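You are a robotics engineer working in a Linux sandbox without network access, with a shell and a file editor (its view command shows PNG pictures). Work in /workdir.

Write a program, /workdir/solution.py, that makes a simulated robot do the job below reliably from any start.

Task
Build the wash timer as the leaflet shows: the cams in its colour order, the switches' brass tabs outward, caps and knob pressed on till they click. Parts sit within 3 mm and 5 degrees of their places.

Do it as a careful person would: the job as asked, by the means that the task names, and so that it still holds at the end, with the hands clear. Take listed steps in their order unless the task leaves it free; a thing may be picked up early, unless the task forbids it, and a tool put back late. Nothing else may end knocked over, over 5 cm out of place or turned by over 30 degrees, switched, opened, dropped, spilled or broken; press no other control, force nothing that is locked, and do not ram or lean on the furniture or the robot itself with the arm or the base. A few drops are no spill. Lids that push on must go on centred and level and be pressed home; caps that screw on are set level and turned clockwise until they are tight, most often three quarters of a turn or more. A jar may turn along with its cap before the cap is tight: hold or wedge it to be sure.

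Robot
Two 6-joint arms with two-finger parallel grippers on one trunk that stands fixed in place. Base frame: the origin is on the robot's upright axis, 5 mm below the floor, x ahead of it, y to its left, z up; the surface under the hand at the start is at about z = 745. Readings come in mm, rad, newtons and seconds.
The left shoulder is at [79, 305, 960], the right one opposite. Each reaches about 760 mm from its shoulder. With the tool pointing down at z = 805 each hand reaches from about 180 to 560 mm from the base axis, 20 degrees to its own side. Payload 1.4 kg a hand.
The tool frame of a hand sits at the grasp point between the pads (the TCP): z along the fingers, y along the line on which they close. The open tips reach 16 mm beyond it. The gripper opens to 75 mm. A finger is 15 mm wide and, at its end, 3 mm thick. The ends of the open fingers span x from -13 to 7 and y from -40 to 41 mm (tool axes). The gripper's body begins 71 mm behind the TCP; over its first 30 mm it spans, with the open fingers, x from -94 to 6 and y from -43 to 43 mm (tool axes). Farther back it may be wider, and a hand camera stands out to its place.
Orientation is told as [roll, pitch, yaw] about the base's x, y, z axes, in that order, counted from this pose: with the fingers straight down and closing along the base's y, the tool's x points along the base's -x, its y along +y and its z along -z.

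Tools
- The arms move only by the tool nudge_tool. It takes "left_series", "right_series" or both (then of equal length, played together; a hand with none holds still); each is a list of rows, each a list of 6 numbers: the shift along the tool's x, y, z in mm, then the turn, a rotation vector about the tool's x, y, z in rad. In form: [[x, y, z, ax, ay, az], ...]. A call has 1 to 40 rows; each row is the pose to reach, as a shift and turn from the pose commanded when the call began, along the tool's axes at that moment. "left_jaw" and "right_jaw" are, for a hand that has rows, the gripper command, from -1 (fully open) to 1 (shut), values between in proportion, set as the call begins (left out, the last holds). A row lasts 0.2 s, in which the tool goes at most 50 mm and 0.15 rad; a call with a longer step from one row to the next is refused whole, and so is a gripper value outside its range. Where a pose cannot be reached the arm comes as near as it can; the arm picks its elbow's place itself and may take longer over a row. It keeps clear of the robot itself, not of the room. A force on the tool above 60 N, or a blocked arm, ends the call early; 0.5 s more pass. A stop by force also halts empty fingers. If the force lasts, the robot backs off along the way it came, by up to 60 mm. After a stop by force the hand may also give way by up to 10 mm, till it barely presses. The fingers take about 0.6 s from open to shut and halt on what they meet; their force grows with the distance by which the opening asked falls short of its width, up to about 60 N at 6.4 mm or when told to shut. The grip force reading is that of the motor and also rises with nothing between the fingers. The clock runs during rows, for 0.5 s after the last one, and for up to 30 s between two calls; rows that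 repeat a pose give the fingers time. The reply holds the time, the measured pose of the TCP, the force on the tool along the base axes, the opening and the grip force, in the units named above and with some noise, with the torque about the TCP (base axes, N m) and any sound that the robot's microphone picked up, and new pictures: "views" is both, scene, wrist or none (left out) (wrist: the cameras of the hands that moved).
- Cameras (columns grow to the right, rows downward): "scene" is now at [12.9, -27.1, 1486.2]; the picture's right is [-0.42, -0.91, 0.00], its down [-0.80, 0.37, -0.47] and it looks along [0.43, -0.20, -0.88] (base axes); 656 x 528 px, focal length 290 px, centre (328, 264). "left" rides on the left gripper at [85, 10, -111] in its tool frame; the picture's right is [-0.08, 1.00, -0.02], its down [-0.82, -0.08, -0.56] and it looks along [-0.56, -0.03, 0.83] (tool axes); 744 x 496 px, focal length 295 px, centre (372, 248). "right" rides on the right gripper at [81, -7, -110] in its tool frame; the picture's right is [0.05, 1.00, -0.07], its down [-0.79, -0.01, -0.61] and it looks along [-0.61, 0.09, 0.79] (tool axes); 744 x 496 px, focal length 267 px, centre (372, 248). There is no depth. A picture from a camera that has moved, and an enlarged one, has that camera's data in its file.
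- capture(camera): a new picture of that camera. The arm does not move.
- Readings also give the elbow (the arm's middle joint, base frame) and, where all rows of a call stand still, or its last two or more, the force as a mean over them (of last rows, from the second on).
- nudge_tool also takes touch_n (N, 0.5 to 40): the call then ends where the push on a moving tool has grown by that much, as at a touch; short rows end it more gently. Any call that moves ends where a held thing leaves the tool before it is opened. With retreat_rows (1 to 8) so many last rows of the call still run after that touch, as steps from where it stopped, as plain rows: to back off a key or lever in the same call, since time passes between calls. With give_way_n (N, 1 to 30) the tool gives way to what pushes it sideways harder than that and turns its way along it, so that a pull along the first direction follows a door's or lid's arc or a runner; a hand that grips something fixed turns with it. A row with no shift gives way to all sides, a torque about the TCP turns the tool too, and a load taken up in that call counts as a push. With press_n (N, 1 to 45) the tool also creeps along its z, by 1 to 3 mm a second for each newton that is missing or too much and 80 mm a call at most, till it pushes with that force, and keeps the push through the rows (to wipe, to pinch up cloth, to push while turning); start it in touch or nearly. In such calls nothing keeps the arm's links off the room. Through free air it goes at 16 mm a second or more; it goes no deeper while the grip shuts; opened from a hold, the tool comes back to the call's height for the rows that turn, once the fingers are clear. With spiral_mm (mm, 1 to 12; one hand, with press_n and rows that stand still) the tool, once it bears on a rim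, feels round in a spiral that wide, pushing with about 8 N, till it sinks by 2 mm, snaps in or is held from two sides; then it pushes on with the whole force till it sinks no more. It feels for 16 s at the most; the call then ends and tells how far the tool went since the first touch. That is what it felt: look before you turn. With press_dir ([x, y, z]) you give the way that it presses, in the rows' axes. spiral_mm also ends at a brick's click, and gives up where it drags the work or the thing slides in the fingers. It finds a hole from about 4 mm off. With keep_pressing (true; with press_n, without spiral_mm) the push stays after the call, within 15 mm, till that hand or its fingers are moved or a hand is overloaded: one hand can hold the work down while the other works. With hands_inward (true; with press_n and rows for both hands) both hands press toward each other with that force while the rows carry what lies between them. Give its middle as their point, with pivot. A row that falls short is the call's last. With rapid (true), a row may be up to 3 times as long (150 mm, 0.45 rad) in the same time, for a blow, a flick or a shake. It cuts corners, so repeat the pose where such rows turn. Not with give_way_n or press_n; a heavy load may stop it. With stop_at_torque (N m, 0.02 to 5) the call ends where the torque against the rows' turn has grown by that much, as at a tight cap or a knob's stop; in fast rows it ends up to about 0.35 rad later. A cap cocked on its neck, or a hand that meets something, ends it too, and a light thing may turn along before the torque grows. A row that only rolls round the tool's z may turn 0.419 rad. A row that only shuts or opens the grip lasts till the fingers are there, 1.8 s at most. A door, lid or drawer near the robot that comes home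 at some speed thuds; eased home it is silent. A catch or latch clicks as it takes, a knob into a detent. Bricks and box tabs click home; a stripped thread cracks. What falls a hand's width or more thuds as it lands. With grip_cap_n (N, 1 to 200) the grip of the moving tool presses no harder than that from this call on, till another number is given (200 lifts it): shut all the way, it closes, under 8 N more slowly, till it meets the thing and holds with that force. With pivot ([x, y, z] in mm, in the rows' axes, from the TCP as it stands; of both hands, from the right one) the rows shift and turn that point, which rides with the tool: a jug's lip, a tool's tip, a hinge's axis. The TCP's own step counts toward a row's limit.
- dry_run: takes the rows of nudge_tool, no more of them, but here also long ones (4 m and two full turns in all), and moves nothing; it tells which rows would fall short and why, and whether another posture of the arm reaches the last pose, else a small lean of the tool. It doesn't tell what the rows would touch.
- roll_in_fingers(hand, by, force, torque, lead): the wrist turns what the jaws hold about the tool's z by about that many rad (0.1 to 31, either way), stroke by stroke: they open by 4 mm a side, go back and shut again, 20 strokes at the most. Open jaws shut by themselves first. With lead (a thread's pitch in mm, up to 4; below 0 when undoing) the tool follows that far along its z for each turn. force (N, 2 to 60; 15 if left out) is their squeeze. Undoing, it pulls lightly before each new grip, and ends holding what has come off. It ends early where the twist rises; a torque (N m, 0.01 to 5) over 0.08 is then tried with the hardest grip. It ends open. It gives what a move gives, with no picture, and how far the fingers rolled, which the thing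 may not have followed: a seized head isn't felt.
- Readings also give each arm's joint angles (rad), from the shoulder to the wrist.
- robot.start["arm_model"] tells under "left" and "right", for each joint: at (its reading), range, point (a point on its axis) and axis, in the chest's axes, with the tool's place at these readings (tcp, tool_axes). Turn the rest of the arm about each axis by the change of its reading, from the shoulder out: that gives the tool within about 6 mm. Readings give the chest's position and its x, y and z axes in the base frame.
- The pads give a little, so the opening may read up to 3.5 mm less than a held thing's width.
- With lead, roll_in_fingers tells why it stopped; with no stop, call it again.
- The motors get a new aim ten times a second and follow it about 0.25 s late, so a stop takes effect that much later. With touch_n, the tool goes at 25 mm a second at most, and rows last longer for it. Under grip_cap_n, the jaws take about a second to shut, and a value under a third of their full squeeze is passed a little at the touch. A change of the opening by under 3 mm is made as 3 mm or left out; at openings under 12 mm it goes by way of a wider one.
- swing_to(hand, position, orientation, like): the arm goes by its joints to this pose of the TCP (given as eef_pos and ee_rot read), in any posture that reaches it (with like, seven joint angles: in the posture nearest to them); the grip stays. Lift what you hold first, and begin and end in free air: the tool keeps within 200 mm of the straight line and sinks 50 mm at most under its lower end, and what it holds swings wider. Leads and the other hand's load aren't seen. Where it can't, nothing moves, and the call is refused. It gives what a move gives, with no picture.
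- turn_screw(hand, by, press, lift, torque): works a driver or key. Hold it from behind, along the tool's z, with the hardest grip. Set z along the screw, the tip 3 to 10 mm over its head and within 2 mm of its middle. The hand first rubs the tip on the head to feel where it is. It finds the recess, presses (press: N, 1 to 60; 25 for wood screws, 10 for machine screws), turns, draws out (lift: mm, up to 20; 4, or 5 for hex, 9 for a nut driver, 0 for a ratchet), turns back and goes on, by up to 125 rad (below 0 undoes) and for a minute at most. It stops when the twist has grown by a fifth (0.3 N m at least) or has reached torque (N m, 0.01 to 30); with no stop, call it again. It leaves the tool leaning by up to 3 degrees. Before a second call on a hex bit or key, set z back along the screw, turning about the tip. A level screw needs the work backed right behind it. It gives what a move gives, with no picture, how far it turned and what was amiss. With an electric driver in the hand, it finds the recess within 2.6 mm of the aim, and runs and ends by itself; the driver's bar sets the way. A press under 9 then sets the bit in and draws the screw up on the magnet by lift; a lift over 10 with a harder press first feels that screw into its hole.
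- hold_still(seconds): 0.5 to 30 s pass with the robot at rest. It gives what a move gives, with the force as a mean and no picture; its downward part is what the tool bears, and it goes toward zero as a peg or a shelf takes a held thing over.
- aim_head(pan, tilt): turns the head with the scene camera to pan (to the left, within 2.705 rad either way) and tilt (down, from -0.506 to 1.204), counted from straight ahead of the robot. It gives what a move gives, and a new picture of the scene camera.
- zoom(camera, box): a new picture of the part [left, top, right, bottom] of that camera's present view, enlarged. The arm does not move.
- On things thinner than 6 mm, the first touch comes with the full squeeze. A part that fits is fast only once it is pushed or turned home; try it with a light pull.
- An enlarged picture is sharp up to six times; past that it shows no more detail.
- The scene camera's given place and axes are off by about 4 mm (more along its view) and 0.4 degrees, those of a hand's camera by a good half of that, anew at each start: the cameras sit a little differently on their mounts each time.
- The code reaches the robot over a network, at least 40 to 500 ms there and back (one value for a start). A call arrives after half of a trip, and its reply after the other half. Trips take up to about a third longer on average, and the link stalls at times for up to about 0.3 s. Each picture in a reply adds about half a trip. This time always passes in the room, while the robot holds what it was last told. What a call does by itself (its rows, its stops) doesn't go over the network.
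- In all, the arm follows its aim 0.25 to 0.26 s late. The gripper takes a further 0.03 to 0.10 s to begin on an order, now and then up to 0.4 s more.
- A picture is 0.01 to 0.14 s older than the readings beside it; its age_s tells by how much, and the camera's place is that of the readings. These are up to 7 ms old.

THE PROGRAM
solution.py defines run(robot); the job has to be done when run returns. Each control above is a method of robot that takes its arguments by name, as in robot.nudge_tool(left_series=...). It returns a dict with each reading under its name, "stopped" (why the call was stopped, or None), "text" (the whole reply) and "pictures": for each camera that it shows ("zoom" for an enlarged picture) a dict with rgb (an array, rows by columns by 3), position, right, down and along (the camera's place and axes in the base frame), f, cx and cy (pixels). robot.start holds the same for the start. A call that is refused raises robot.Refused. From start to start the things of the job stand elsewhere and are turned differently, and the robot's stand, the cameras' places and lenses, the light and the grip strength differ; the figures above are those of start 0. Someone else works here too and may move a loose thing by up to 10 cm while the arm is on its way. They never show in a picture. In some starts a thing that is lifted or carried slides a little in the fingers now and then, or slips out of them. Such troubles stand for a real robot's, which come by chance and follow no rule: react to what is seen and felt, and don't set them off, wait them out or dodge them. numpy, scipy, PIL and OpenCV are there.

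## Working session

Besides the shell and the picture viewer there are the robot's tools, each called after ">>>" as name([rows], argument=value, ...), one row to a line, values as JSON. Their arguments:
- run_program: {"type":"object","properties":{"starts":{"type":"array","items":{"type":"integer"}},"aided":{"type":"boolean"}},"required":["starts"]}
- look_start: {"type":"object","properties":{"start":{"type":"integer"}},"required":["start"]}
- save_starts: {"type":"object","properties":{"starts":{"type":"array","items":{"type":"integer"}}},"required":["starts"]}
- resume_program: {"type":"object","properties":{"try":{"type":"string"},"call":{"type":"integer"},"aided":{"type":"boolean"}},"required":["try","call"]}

Start 0 reads:
time: 0.0
left_eef_pos: [307.2, 374.2, 975.8]
left_ee_rot: [0.002, 0.024, 0.012]
left_contact_force: [0.6, 0.7, -0.2]
left_wrist_torque: [0.01, -0.01, -0.03]
left_gripper_width: 75.1
left_finger_force: 0.1
left_joint angles: [-0.248, 0.129, 0.0, 1.709, 1.326, 1.578, -0.236]
left_elbow: [112.1, 313.1, 1222.0]
right_eef_pos: [181.5, -523.9, 974.9]
right_ee_rot: [-0.007, 0.011, -0.012]
right_contact_force: [0.1, -0.5, -0.8]
right_wrist_torque: [-0.02, 0.01, -0.01]
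right_gripper_width: 75.1
right_finger_force: 0.1
right_joint angles: [-0.929, 0.028, 0.0, 1.82, 1.295, 1.583, -0.916]
right_elbow: [76.0, -322.0, 1224.0]
chest position: [-0.0, 0.0, 960.1]
chest axes: [[1.0, 0.0, 0.0], [0.0, 1.0, 0.0], [0.0, 0.0, 1.0]]
head pan, tilt: [-0.431, 1.082]
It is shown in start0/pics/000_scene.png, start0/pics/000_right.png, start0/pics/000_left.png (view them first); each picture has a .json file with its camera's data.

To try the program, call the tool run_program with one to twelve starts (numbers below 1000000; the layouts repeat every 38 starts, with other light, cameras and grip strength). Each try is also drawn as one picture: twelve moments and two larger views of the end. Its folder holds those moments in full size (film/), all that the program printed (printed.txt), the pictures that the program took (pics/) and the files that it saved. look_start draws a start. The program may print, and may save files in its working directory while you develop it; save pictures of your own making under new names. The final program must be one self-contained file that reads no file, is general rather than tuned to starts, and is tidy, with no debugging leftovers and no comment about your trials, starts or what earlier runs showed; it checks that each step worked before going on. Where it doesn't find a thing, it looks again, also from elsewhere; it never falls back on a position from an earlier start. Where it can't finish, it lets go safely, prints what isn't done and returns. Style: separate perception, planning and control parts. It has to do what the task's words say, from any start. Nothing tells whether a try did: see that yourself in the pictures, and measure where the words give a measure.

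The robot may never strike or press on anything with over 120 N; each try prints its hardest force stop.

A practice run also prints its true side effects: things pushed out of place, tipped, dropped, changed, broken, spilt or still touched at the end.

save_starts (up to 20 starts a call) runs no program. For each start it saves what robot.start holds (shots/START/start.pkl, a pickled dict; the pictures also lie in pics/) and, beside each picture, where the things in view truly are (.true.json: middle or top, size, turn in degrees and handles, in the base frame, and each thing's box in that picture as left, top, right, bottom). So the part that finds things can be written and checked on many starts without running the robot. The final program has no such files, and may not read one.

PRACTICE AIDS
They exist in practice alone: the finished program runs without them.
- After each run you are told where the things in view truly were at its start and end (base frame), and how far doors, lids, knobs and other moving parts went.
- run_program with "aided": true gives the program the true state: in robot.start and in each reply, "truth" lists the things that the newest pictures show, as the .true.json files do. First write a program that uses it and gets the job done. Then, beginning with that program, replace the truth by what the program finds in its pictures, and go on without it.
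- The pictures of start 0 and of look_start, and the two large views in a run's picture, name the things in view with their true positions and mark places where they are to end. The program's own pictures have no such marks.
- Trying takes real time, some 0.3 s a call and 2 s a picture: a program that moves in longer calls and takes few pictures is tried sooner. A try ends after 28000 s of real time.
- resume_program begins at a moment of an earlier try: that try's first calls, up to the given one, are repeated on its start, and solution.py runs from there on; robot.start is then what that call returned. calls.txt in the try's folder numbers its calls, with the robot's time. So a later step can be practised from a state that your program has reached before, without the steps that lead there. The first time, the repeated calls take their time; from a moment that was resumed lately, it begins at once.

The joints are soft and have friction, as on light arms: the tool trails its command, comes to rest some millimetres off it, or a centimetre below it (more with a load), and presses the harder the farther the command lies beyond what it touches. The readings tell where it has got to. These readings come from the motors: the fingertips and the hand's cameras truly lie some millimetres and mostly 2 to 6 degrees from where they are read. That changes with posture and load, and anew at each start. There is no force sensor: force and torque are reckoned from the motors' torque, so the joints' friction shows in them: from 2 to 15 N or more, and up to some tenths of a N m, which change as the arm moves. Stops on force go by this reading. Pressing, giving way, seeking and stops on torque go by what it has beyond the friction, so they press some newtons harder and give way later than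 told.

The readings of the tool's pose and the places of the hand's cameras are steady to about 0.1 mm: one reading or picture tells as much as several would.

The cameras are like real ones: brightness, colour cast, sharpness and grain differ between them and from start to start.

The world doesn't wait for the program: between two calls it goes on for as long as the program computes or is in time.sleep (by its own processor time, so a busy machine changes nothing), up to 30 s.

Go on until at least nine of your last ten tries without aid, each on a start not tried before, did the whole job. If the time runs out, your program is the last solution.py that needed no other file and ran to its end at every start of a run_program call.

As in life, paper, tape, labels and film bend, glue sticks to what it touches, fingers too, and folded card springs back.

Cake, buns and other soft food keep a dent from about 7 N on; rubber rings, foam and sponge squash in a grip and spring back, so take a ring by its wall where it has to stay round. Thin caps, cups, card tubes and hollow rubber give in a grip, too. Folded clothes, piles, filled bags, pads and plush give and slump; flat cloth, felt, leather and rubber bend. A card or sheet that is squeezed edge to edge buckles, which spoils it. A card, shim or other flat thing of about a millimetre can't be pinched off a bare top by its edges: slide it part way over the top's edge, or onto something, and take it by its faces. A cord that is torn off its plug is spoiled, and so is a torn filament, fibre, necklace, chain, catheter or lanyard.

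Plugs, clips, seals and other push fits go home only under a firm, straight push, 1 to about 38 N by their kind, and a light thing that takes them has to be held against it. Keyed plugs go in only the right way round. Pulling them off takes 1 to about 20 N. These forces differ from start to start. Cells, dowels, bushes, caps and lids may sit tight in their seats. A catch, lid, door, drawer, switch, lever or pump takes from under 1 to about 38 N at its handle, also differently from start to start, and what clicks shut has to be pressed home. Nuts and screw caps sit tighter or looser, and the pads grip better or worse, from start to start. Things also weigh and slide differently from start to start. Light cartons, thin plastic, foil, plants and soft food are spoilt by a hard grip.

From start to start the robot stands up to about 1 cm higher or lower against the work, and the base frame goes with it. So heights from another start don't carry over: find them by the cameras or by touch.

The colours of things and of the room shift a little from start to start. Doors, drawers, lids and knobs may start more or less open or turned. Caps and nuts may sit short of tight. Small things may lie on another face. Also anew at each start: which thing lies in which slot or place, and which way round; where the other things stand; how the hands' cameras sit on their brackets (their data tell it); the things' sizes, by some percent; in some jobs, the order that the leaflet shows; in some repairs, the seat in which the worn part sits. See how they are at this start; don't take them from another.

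```bash
cd /workdir && ls -laR . | head -50 && cat start0/pics/*.json && nproc && python3 -c "import numpy, scipy, cv2, PIL; print(numpy.__version__, scipy.__version__, cv2.__version__, PIL.__version__)"
```

```text
.:
total 16
drwxr-xr-x  4 agent agent 4096 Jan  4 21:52 .
drwxr-xr-x 22 root  root  4096 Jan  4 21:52 ..
drwxr-xr-x  2 agent agent 4096 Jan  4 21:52 pics
drwxr-xr-x  3 agent agent 4096 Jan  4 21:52 start0

./pics:
total 8
drwxr-xr-x 2 agent agent 4096 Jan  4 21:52 .
drwxr-xr-x 4 agent agent 4096 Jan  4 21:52 ..

./start0:
total 12
drwxr-xr-x 3 agent agent 4096 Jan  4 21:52 .
drwxr-xr-x 4 agent agent 4096 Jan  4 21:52 ..
drwxr-xr-x 2 agent agent 4096 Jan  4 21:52 pics

./start0/pics:
total 1668
drwxr-xr-x 2 agent agent   4096 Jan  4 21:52 .
drwxr-xr-x 3 agent agent   4096 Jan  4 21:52 ..
-rw-r--r-- 1 agent agent    194 Jan  1  1970 000_left.json
-rw-r--r-- 1 agent agent 530765 Jan  1  1970 000_left.png
-rw-r--r-- 1 agent agent    197 Jan  1  1970 000_right.json
-rw-r--r-- 1 agent agent 533617 Jan  1  1970 000_right.png
-rw-r--r-- 1 agent agent    195 Jan  1  1970 000_scene.json
-rw-r--r-- 1 agent agent 616017 Jan  1  1970 000_scene.png
{"position": [224.0, 382.8, 1088.0], "right": [0.0672, 0.9975, 0.0198], "down": [0.839, -0.0672, 0.5401], "along": [0.54, -0.0197, -0.8414], "f": 295.3, "cx": 372.0, "cy": 248.0, "age_s": 0.018}{"position": [99.6, -528.0, 1086.5], "right": [-0.0357, 0.9973, 0.0642], "down": [0.7982, -0.0102, 0.6023], "along": [0.6012, 0.0727, -0.7957], "f": 266.7, "cx": 372.0, "cy": 248.0, "age_s": 0.027}{"position": [12.9, -27.1, 1486.2], "right": [-0.4185, -0.9082, 0.0], "down": [-0.8021, 0.3696, -0.4691], "along": [0.426, -0.1963, -0.8832], "f": 290.0, "cx": 328.0, "cy": 264.0, "age_s": 0.028}2
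2.3.5 1.16.1 4.12.0 12.3.0
```

View /workdir/start0/pics/000_scene.png

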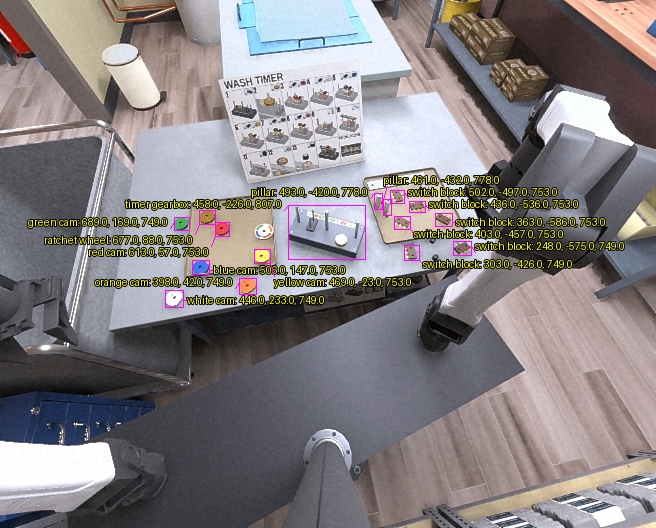

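View /workdir/start0/pics/000_right.png

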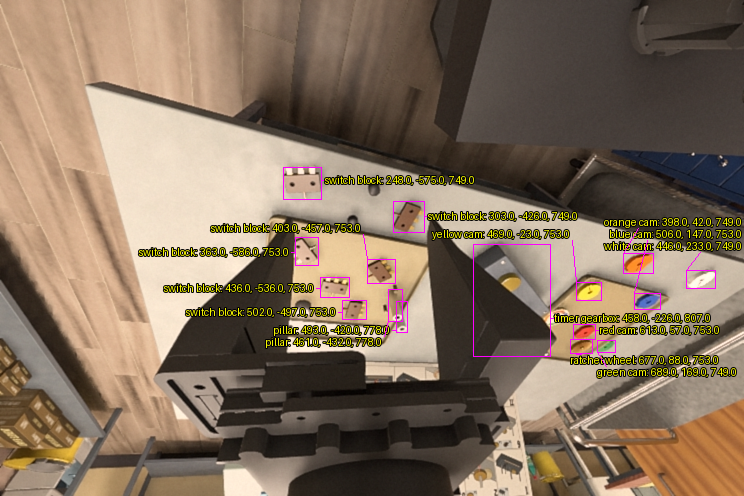

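View /workdir/start0/pics/000_left.png

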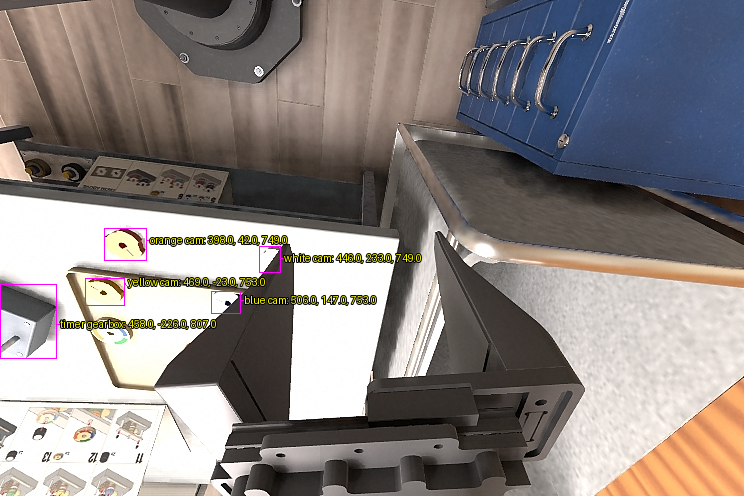

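>>> save_starts(starts=[0,1,2,3,4,5,6,7,8,9,10,11,12,13,14,15,16,17,18,19])

```text
shots/0: start.pkl, pics/000_scene.true.json, pics/000_right.true.json, pics/000_left.true.json
shots/1: start.pkl, pics/000_scene.true.json, pics/000_right.true.json, pics/000_left.true.json
shots/2: start.pkl, pics/000_scene.true.json, pics/000_right.true.json, pics/000_left.true.json
shots/3: start.pkl, pics/000_scene.true.json, pics/000_right.true.json, pics/000_left.true.json
shots/4: start.pkl, pics/000_scene.true.json, pics/000_right.true.json, pics/000_left.true.json
shots/5: start.pkl, pics/000_scene.true.json, pics/000_right.true.json, pics/000_left.true.json
shots/6: start.pkl, pics/000_scene.true.json, pics/000_right.true.json, pics/000_left.true.json
shots/7: start.pkl, pics/000_scene.true.json, pics/000_right.true.json, pics/000_left.true.json
shots/8: start.pkl, pics/000_scene.true.json, pics/000_right.true.json, pics/000_left.true.json
shots/9: start.pkl, pics/000_scene.true.json, pics/000_right.true.json, pics/000_left.true.json
shots/10: start.pkl, pics/000_scene.true.json, pics/000_right.true.json, pics/000_left.true.json
shots/11: start.pkl, pics/000_scene.true.json, pics/000_right.true.json, pics/000_left.true.json
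shots/12: start.pkl, pics/000_scene.true.json, pics/000_right.true.json, pics/000_left.true.json
shots/13: start.pkl, pics/000_scene.true.json, pics/000_right.true.json, pics/000_left.true.json
shots/14: start.pkl, pics/000_scene.true.json, pics/000_right.true.json, pics/000_left.true.json
shots/15: start.pkl, pics/000_scene.true.json, pics/000_right.true.json, pics/000_left.true.json
shots/16: start.pkl, pics/000_scene.true.json, pics/000_right.true.json, pics/000_left.true.json
shots/17: start.pkl, pics/000_scene.true.json, pics/000_right.true.json, pics/000_left.true.json
shots/18: start.pkl, pics/000_scene.true.json, pics/000_right.true.json, pics/000_left.true.json
shots/19: start.pkl, pics/000_scene.true.json, pics/000_right.true.json, pics/000_left.true.json
```

```bash
cd /workdir && cat > solution.py <<'EOF'
import numpy as np, pickle
from PIL import Image
def run(robot):
    s = robot.start
    print({k:v for k,v in s.items() if k not in ('pictures',)})
    i=0
    for box in ([210,55,380,190],[215,60,295,125],[290,55,370,120],[225,115,305,190],[290,110,370,180],[280,190,380,270],[355,155,480,270],[155,195,285,315]):
        r = robot.zoom(camera='scene', box=box)
        p = r['pictures']['zoom']
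        print({k:v for k,v in p.items() if k!='rgb'}, p['rgb'].shape)
        Image.fromarray(p['rgb']).save('z%d.png'%i); i+=1
    print(r['text'])
EOF
```

```text
(no output)
```

>>> run_program(starts=[0], aided=true)

```text
start 0: the program ran to its end; ended at 2 s after 8 calls; force stops 0; side effects: none; picture: runs/002_start0/film.png
truly, at the start (base frame, mm): timer gearbox middle [458.0, -226.0, 807.0], turned 47.0 degrees; ratchet wheel middle [677.0, 88.0, 753.0], turned 178.0 degrees; red cam middle [613.0, 57.0, 753.0], turned 32.0 degrees; switch block middle [403.0, -457.0, 753.0], turned 124.0 degrees; white cam middle [446.0, 233.0, 749.0], turned 111.0 degrees; switch block middle [248.0, -575.0, 749.0], turned -176.0 degrees; blue cam middle [506.0, 147.0, 753.0], turned -30.0 degrees; switch block middle [363.0, -586.0, 753.0], turned -62.0 degrees; yellow cam middle [469.0, -23.0, 753.0], turned -53.0 degrees; switch block middle [502.0, -497.0, 753.0], turned 80.0 degrees; green cam middle [689.0, 169.0, 749.0], turned -102.0 degrees; switch block middle [303.0, -426.0, 749.0], turned 70.0 degrees; orange cam middle [398.0, 42.0, 749.0], turned 108.0 degrees; switch block middle [436.0, -536.0, 753.0], turned 166.0 degrees; pillar middle [493.0, -420.0, 778.0], turned -87.0 degrees; pillar middle [461.0, -432.0, 778.0], turned 164.0 degrees
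truly, at the end (base frame, mm): timer gearbox middle [458.0, -226.0, 807.0], turned 47.0 degrees; ratchet wheel middle [677.0, 88.0, 753.0], turned 178.0 degrees; red cam middle [613.0, 57.0, 753.0], turned 32.0 degrees; switch block middle [403.0, -457.0, 753.0], turned 124.0 degrees; white cam middle [446.0, 233.0, 749.0], turned 111.0 degrees; switch block middle [248.0, -575.0, 749.0], turned -176.0 degrees; blue cam middle [506.0, 147.0, 753.0], turned -30.0 degrees; switch block middle [363.0, -586.0, 753.0], turned -62.0 degrees; yellow cam middle [469.0, -23.0, 753.0], turned -53.0 degrees; switch block middle [502.0, -497.0, 753.0], turned 80.0 degrees; green cam middle [689.0, 169.0, 749.0], turned -102.0 degrees; switch block middle [303.0, -426.0, 749.0], turned 70.0 degrees; orange cam middle [398.0, 42.0, 749.0], turned 108.0 degrees; switch block middle [436.0, -536.0, 753.0], turned 166.0 degrees; pillar middle [493.0, -420.0, 778.0], turned -87.0 degrees; pillar middle [461.0, -432.0, 778.0], turned 164.0 degrees
.0], [76.3, -321.7, 263.9], [227.4, -523.5, 254.6], [251.0, -555.0, 180.5], [226.9, -523.7, 145.3]], 'axis': [[0.0, 0.0, 1.0], [0.8004, 0.5994, 0.0], [0.0, 0.0, 0.0], [0.8004, 0.5994, 0.0], [0.8004, 0.5994, 0.0], [-0.5994, 0.8004, 0.0011], [-0.0111, -0.007, -0.9999]], 'slides': [False, False, False, False, False, False, False], 'tcp': [181.5, -524.0, 14.8], 'tool_axes': [[-0.9999, 0.0122, 0.011], [0.0121, 0.9999, -0.0071], [-0.0111, -0.007, -0.9999]]}}}
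{'position': array([  12.9,  -27.1, 1486.2]), 'right': array([-0.4185, -0.9082,  0.    ]), 'down': array([-0.8021,  0.3696, -0.4691]), 'along': array([ 0.426 , -0.1963, -0.8832]), 'f': 1118.9, 'cx': 455.3, 'cy': 810.0, 'age_s': 0.032} (528, 656, 3)
{'position': array([  12.9,  -27.1, 1486.2]), 'right': array([-0.4185, -0.9082,  0.    ]), 'down': array([-0.8021,  0.3696, -0.4691]), 'along': array([ 0.426 , -0.1963, -0.8832]), 'f': 2355.3, 'cx': 921.0, 'cy': 1657.1, 'age_s': 0.047} (528, 656, 3)
{'position': array([  12.9,  -27.1, 1486.2]), 'right': array([-0.4185, -0.9082,  0.    ]), 'down': array([-0.8021,  0.3696, -0.4691]), 'along': array([ 0.426 , -0.1963, -0.8832]), 'f': 2355.3, 'cx': 311.8, 'cy': 1697.7, 'age_s': 0.016} (528, 656, 3)
{'position': array([  12.9,  -27.1, 1486.2]), 'right': array([-0.4185, -0.9082,  0.    ]), 'down': array([-0.8021,  0.3696, -0.4691]), 'along': array([ 0.426 , -0.1963, -0.8832]), 'f': 2041.3, 'cx': 771.5, 'cy': 1049.0, 'age_s': 0.019} (528, 656, 3)
{'position': array([  12.9,  -27.1, 1486.2]), 'right': array([-0.4185, -0.9082,  0.    ]), 'down': array([-0.8021,  0.3696, -0.4691]), 'along': array([ 0.426 , -0.1963, -0.8832]), 'f': 2187.1, 'cx': 312.9, 'cy': 1161.6, 'age_s': 0.034} (528, 656, 3)
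{'position': array([  12.9,  -27.1, 1486.2]), 'right': array([-0.4185, -0.9082,  0.    ]), 'down': array([-0.8021,  0.3696, -0.4691]), 'along': array([ 0.426 , -0.1963, -0.8832]), 'f': 1902.1, 'cx': 314.9, 'cy': 487.0, 'age_s': 0.027} (528, 656, 3)
{'position': array([  12.9,  -27.1, 1486.2]), 'right': array([-0.4185, -0.9082,  0.    ]), 'down': array([-0.8021,  0.3696, -0.4691]), 'along': array([ 0.426 , -0.1963, -0.8832]), 'f': 1331.3, 'cx': -82.9, 'cy': 500.5, 'age_s': 0.016} (528, 656, 3)
{'position': array([  12.9,  -27.1, 1486.2]), 'right': array([-0.4185, -0.9082,  0.    ]), 'down': array([-0.8021,  0.3696, -0.4691]), 'along': array([ 0.426 , -0.1963, -0.8832]), 'f': 1275.8, 'cx': 803.2, 'cy': 303.6, 'age_s': 0.028} (528, 656, 3)
4.40 times; it has an f, cx and cy of its own
```

```bash
cd /workdir && ls -R runs | head -50; head -c 9000 runs/002_start0/printed.txt; echo; cat shots/0/pics/000_scene.true.json
```

```text
runs:
002_start0

runs/002_start0:
calls.txt
film
film.png
pics
printed.txt
solution.py
z0.png
z1.png
z2.png
z3.png
z4.png
z5.png
z6.png
z7.png

runs/002_start0/film:
00_0s.png
01_0s.png
02_0s.png
03_0s.png
04_0s.png
05_0s.png
06_2s.png
07_2s.png
08_2s.png
09_2s.png
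10_2s.png
11_2s.png

runs/002_start0/pics:
000_left.json
000_left.png
000_right.json
000_right.png
000_scene.json
000_scene.png
001_zoom.json
001_zoom.png
002_zoom.json
002_zoom.png
003_zoom.json
003_zoom.png
004_zoom.json
004_zoom.png
005_zoom.json
005_zoom.png
{'stopped': None, 'text': 'time: 0.0\nleft_eef_pos: [307.2, 374.2, 975.8]\nleft_ee_rot: [0.002, 0.024, 0.012]\nleft_contact_force: [0.6, 0.7, -0.2]\nleft_wrist_torque: [0.01, -0.01, -0.03]\nleft_gripper_width: 75.1\nleft_finger_force: 0.1\nleft_joint angles: [-0.248, 0.129, 0.0, 1.709, 1.326, 1.578, -0.236]\nleft_elbow: [112.1, 313.1, 1222.0]\nright_eef_pos: [181.5, -523.9, 974.9]\nright_ee_rot: [-0.007, 0.011, -0.012]\nright_contact_force: [0.1, -0.5, -0.8]\nright_wrist_torque: [-0.02, 0.01, -0.01]\nright_gripper_width: 75.1\nright_finger_force: 0.1\nright_joint angles: [-0.929, 0.028, 0.0, 1.82, 1.295, 1.583, -0.916]\nright_elbow: [76.0, -322.0, 1224.0]\nchest position: [-0.0, 0.0, 960.1]\nchest axes: [[1.0, 0.0, 0.0], [0.0, 1.0, 0.0], [0.0, 0.0, 1.0]]\nhead pan, tilt: [-0.431, 1.082]', 'time': 0.0, 'left_eef_pos': [307.2, 374.2, 975.8], 'left_ee_rot': [0.002, 0.024, 0.012], 'left_contact_force': [0.6, 0.7, -0.2], 'left_wrist_torque': [0.01, -0.01, -0.03], 'left_gripper_width': 75.1, 'left_finger_force': 0.1, 'left_joint angles': [-0.248, 0.129, 0.0, 1.709, 1.326, 1.578, -0.236], 'left_elbow': [112.1, 313.1, 1222.0], 'right_eef_pos': [181.5, -523.9, 974.9], 'right_ee_rot': [-0.007, 0.011, -0.012], 'right_contact_force': [0.1, -0.5, -0.8], 'right_wrist_torque': [-0.02, 0.01, -0.01], 'right_gripper_width': 75.1, 'right_finger_force': 0.1, 'right_joint angles': [-0.929, 0.028, 0.0, 1.82, 1.295, 1.583, -0.916], 'right_elbow': [76.0, -322.0, 1224.0], 'chest position': [-0.0, 0.0, 960.1], 'chest axes': [[1.0, 0.0, 0.0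], [0.0, 1.0, 0.0], [0.0, 0.0, 1.0]], 'head pan, tilt': [-0.431, 1.082], 'truth': [{'name': 'timer gearbox', 'centre': [458.0, -226.0, 807.0], 'size': [210.0, 100.0, 124.0], 'yaw': 47.0, 'tilt': 0, 'foot_top_z': [745.0, 869.0]}, {'name': 'ratchet wheel', 'centre': [677.0, 88.0, 753.0], 'size': [50.0, 50.0, 8.0], 'yaw': 178.0, 'tilt': 0, 'foot_top_z': [749.0, 757.0]}, {'name': 'red cam', 'centre': [613.0, 57.0, 753.0], 'size': [44.0, 44.0, 8.0], 'yaw': 32.0, 'tilt': 0, 'foot_top_z': [749.0, 757.0]}, {'name': 'switch block', 'centre': [403.0, -457.0, 753.0], 'size': [32.0, 44.0, 8.0], 'yaw': 124.0, 'tilt': 0, 'foot_top_z': [749.0, 757.0]}, {'name': 'white cam', 'centre': [446.0, 233.0, 749.0], 'size': [44.0, 44.0, 8.0], 'yaw': 111.0, 'tilt': 0, 'foot_top_z': [745.0, 753.0]}, {'name': 'switch block', 'centre': [248.0, -575.0, 749.0], 'size': [32.0, 44.0, 8.0], 'yaw': -176.0, 'tilt': 0, 'foot_top_z': [745.0, 753.0]}, {'name': 'blue cam', 'centre': [506.0, 147.0, 753.0], 'size': [44.0, 44.0, 8.0], 'yaw': -30.0, 'tilt': 0, 'foot_top_z': [749.0, 757.0]}, {'name': 'switch block', 'centre': [363.0, -586.0, 753.0], 'size': [32.0, 44.0, 8.0], 'yaw': -62.0, 'tilt': 0, 'foot_top_z': [749.0, 757.0]}, {'name': 'yellow cam', 'centre': [469.0, -23.0, 753.0], 'size': [44.0, 44.0, 8.0], 'yaw': -53.0, 'tilt': 0, 'foot_top_z': [749.0, 757.0]}, {'name': 'switch block', 'centre': [502.0, -497.0, 753.0], 'size': [32.0, 44.0, 8.0], 'yaw': 80.0, 'tilt': 0, 'foot_top_z': [749.0, 757.0]}, {'name': 'green cam', 'centre': [689.0, 169.0, 749.0], 'size': [44.0, 44.0, 8.0], 'yaw': -102.0, 'tilt': 0, 'foot_top_z': [745.0, 753.0]}, {'name': 'switch block', 'centre': [303.0, -426.0, 749.0], 'size': [32.0, 44.0, 8.0], 'yaw': 70.0, 'tilt': 0, 'foot_top_z': [745.0, 753.0]}, {'name': 'orange cam', 'centre': [398.0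, 42.0, 749.0], 'size': [44.0, 44.0, 8.0], 'yaw': 108.0, 'tilt': 0, 'foot_top_z': [745.0, 753.0]}, {'name': 'switch block', 'centre': [436.0, -536.0, 753.0], 'size': [32.0, 44.0, 8.0], 'yaw': 166.0, 'tilt': 0, 'foot_top_z': [749.0, 757.0]}, {'name': 'pillar', 'centre': [493.0, -420.0, 778.0], 'size': [16.0, 16.0, 58.0], 'yaw': -87.0, 'tilt': 0, 'foot_top_z': [749.0, 807.0]}, {'name': 'pillar', 'centre': [461.0, -432.0, 778.0], 'size': [16.0, 16.0, 58.0], 'yaw': 164.0, 'tilt': 0, 'foot_top_z': [749.0, 807.0]}], 'arm_model': {'left': {'at': [-0.24766, 0.12898, 0.0, 1.70885, 1.32662, 1.57848, -0.23614], 'range': [[-2.58309, 3.01942], [-1.53589, 2.05949], [0.0, 0.0], [0.03491, 3.05433], [-1.53589, 1.53589], [0.03491, 3.10669], [-2.05949, 2.05949]], 'point': [[60.0, 300.0, -40.9], [79.4, 304.9, 0.0], [79.4, 304.9, 0.0], [112.3, 313.2, 261.8], [356.8, 375.0, 255.0], [393.4, 384.3, 180.1], [354.3, 374.7, 145.7]], 'axis': [[0.0, 0.0, -1.0], [-0.2452, 0.9695, 0.0], [0.0, 0.0, 0.0], [-0.2452, 0.9695, 0.0], [-0.2452, 0.9695, 0.0], [0.9692, 0.2451, -0.023], [0.0242, -0.0018, 0.9997]], 'slides': [False, False, False, False, False, False, False], 'tcp': [307.1, 374.4, 15.8], 'tool_axes': [[-0.9996, -0.0115, 0.0242], [-0.0115, 0.9999, 0.0021], [-0.0242, 0.0018, -0.9997]]}, 'right': {'at': [-0.92799, 0.02705, 0.0, 1.8209, 1.29469, 1.58389, -0.91577], 'range': [[-2.58309, 3.01942], [-1.53589, 2.05949], [0.0, 0.0], [0.03491, 3.05433], [-1.53589, 1.53589], [0.03491, 3.10669], [-2.05949, 2.05949]], 'point': [[60.0, -300.0, -40.9], [72.0, -316.0, 0.0], [72.0, -316.0, 0.0], [76.3, -321.7, 263.9], [227.4, -523.5, 254.6], [251.0, -555.0, 180.5], [226.9, -523.7, 145.3]], 'axis': [[0.0, 0.0, 1.0], [0.8004, 0.5994, 0.0], [0.0, 0.0, 0.0], [0.8004, 0.5994, 0.0], [0.8004, 0.5994, 0.0], [-0.5994, 0.8004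, 0.0011], [-0.0111, -0.007, -0.9999]], 'slides': [False, False, False, False, False, False, False], 'tcp': [181.5, -524.0, 14.8], 'tool_axes': [[-0.9999, 0.0122, 0.011], [0.0121, 0.9999, -0.0071], [-0.0111, -0.007, -0.9999]]}}}
{'position': array([  12.9,  -27.1, 1486.2]), 'right': array([-0.4185, -0.9082,  0.    ]), 'down': array([-0.8021,  0.3696, -0.4691]), 'along': array([ 0.426 , -0.1963, -0.8832]), 'f': 1118.9, 'cx': 455.3, 'cy': 810.0, 'age_s': 0.032} (528, 656, 3)
{'position': array([  12.9,  -27.1, 1486.2]), 'right': array([-0.4185, -0.9082,  0.    ]), 'down': array([-0.8021,  0.3696, -0.4691]), 'along': array([ 0.426 , -0.1963, -0.8832]), 'f': 2355.3, 'cx': 921.0, 'cy': 1657.1, 'age_s': 0.047} (528, 656, 3)
{'position': array([  12.9,  -27.1, 1486.2]), 'right': array([-0.4185, -0.9082,  0.    ]), 'down': array([-0.8021,  0.3696, -0.4691]), 'along': array([ 0.426 , -0.1963, -0.8832]), 'f': 2355.3, 'cx': 311.8, 'cy': 1697.7, 'age_s': 0.016} (528, 656, 3)
{'position': array([  12.9,  -27.1, 1486.2]), 'right': array([-0.4185, -0.9082,  0.    ]), 'down': array([-0.8021,  0.3696, -0.4691]), 'along': array([ 0.426 , -0.1963, -0.8832]), 'f': 2041.3, 'cx': 771.5, 'cy': 1049.0, 'age_s': 0.019} (528, 656, 3)
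{'position': array([  12.9,  -27.1, 1486.2]), 'right': array([-0.4185, -0.9082,  0.    ]), 'down': array([-0.8021,  0.3696, -0.4691]), 'along': array([ 0.426 , -0.1963, -0.8832]), 'f': 2187.1, 'cx': 312.9, 'cy': 1161.6, 'age_s': 0.034} (528, 656, 3)
{'position': array([  12.9,  -27.1, 1486.2]), 'right': array([-0.4185, -0.9082,  0.    ]), 'down': array([-0.8021,  0.3696, -0.4691]), 'along': array([ 0.426 , -0.1963, -0.8832]), 'f': 1902.1, 'cx': 314.9, 'cy': 487.0, 'age_s': 0.027} (528, 656, 3)
{'position': array([  12.9,  -27.1, 1486.2]), 'right': array([-0.4185, -0.9082,  0.    ]), 'down': array([-0.8021,  0.3696, -0.4691]), 'along': array([ 0.426 , -0.1963, -0.8832]), 'f': 1331.3, 'cx': -82.9, 'cy': 500.5, 'age_s': 0.016} (528, 656, 3)
{'position': array([  12.9,  -27.1, 1486.2]), 'right': array([-0.4185, -0.9082,  0.    ]), 'down': array([-0.8021,  0.3696, -0.4691]), 'along': array([ 0.426 , -0.1963, -0.8832]), 'f': 1275.8, 'cx': 803.2, 'cy': 303.6, 'age_s': 0.028} (528, 656, 3)
4.40 times; it has an f, cx and cy of its own

{"time_s": 0.0, "things": [{"name": "timer gearbox", "centre": [458.0, -226.0, 807.0], "size": [210.0, 100.0, 124.0], "yaw": 47.0, "tilt": 0, "foot_top_z": [745.0, 869.0], "box": [288, 205, 365, 259]}, {"name": "ratchet wheel", "centre": [677.0, 88.0, 753.0], "size": [50.0, 50.0, 8.0], "yaw": 178.0, "tilt": 0, "foot_top_z": [749.0, 757.0], "box": [199, 210, 215, 224]}, {"name": "red cam", "centre": [613.0, 57.0, 753.0], "size": [44.0, 44.0, 8.0], "yaw": 32.0, "tilt": 0, "foot_top_z": [749.0, 757.0], "box": [215, 222, 229, 236]}, {"name": "switch block", "centre": [403.0, -457.0, 753.0], "size": [32.0, 44.0, 8.0], "yaw": 124.0, "tilt": 0, "foot_top_z": [749.0, 757.0], "box": [394, 216, 410, 229]}, {"name": "white cam", "centre": [446.0, 233.0, 749.0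], "size": [44.0, 44.0, 8.0], "yaw": 111.0, "tilt": 0, "foot_top_z": [745.0, 753.0], "box": [165, 290, 183, 307]}, {"name": "switch block", "centre": [248.0, -575.0, 749.0], "size": [32.0, 44.0, 8.0], "yaw": -176.0, "tilt": 0, "foot_top_z": [745.0, 753.0], "box": [453, 241, 471, 255]}, {"name": "blue cam", "centre": [506.0, 147.0, 753.0], "size": [44.0, 44.0, 8.0], "yaw": -30.0, "tilt": 0, "foot_top_z": [749.0, 757.0], "box": [192, 260, 209, 274]}, {"name": "switch block", "centre": [363.0, -586.0, 753.0], "size": [32.0, 44.0, 8.0], "yaw": -62.0, "tilt": 0, "foot_top_z": [749.0, 757.0], "box": [435, 213, 452, 226]}, {"name": "yellow cam", "centre": [469.0, -23.0, 753.0], "size": [44.0, 44.0, 8.0], "yaw": -53.0, "tilt": 0, "foot_top_z": [749.0, 757.0], "box": [254, 249, 270, 263]}, {"name": "switch block", "centre": [502.0, -497.0, 753.0], "size": [32.0, 44.0, 8.0], "yaw": 80.0, "tilt": 0, "foot_top_z": [749.0, 757.0], "box": [390, 190, 404, 203]}, {"name": "green cam", "centre": [689.0, 169.0, 749.0], "size": [44.0, 44.0, 8.0], "yaw": -102.0, "tilt": 0, "foot_top_z": [745.0, 753.0], "box": [174, 217, 189, 230]}, {"name": "switch block", "centre": [303.0, -426.0, 749.0], "size": [32.0, 44.0, 8.0], "yaw": 70.0, "tilt": 0, "foot_top_z": [745.0, 753.0], "box": [404, 245, 419, 260]}, {"name": "orange cam", "centre": [398.0, 42.0, 749.0], "size": [44.0, 44.0, 8.0], "yaw": 108.0, "tilt": 0, "foot_top_z": [745.0, 753.0], "box": [239, 278, 256, 294]}, {"name": "switch block", "centre": [436.0, -536.0, 753.0], "size": [32.0, 44.0, 8.0], "yaw": 166.0, "tilt": 0, "foot_top_z": [749.0, 757.0], "box": [409, 201, 425, 212]}, {"name": "pillar", "centre": [493.0, -420.0, 778.0], "size": [16.0, 16.0, 58.0], "yaw": -87.0, "tilt": 0, "foot_top_z": [749.0, 807.0], "box": [374, 193, 382, 209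]}, {"name": "pillar", "centre": [461.0, -432.0, 778.0], "size": [16.0, 16.0, 58.0], "yaw": 164.0, "tilt": 0, "foot_top_z": [749.0, 807.0], "box": [383, 199, 391, 215]}]}
```

View /workdir/runs/002_start0/z0.png

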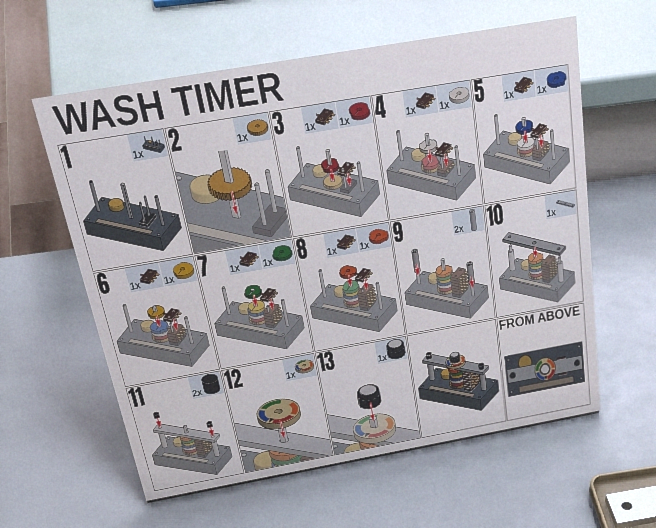

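View /workdir/runs/002_start0/z1.png

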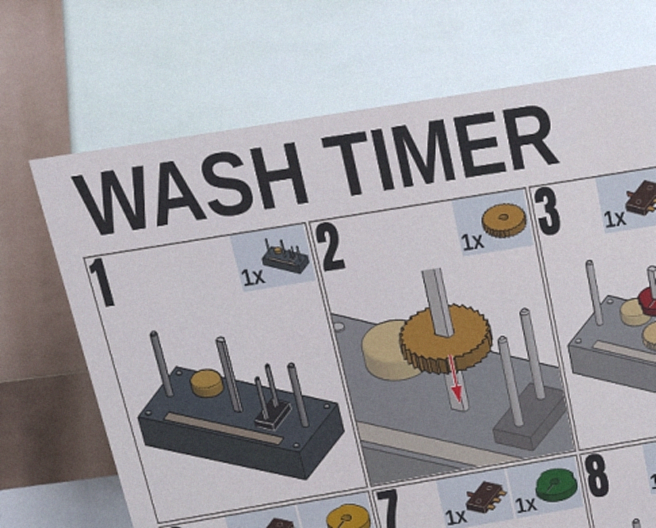

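View /workdir/runs/002_start0/z2.png

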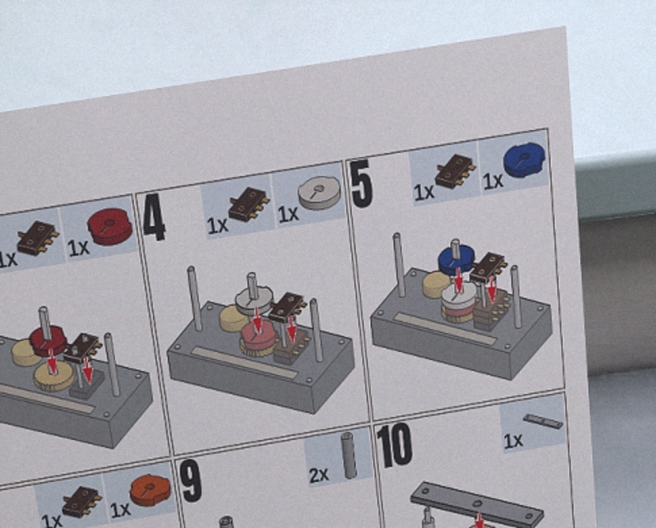

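View /workdir/runs/002_start0/z3.png

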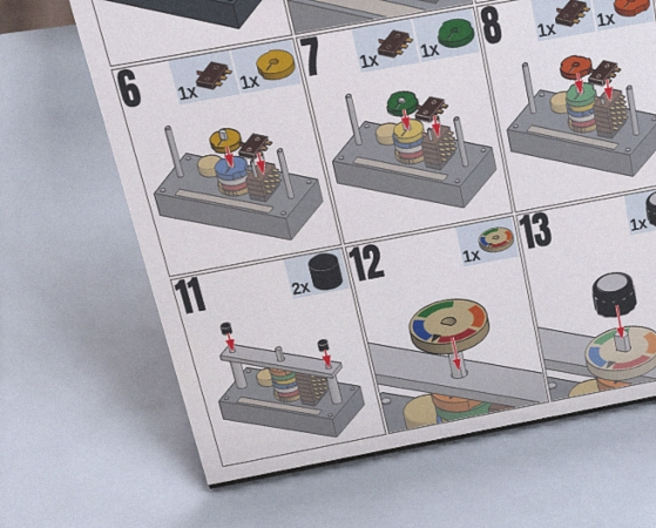

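View /workdir/runs/002_start0/z4.png

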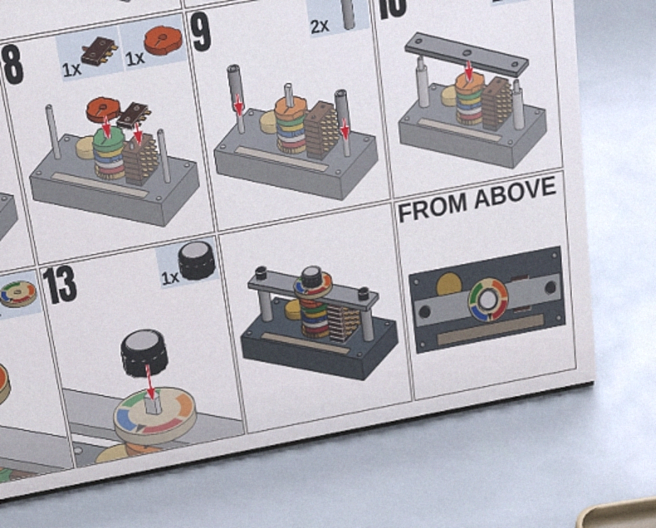

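View /workdir/runs/002_start0/z5.png

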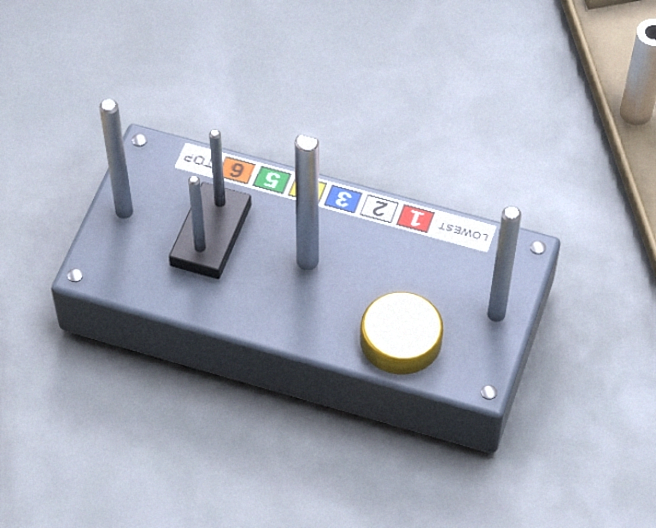

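View /workdir/runs/002_start0/z6.png

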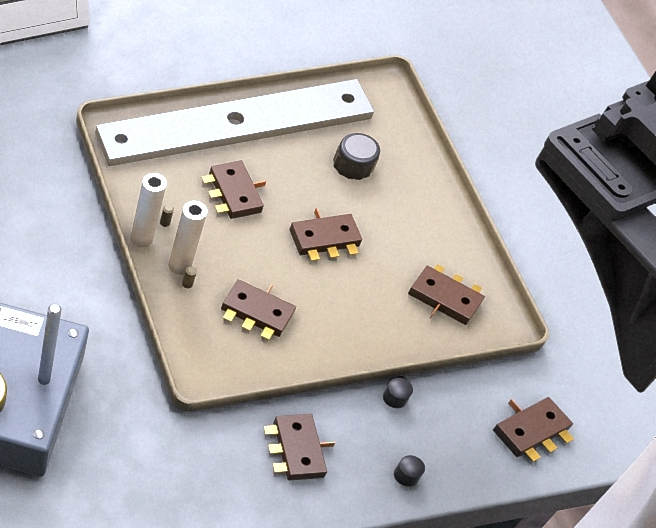

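View /workdir/runs/002_start0/z7.png

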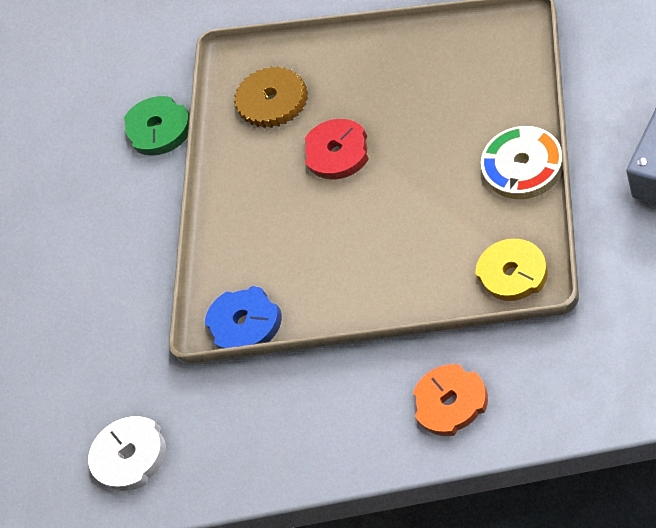

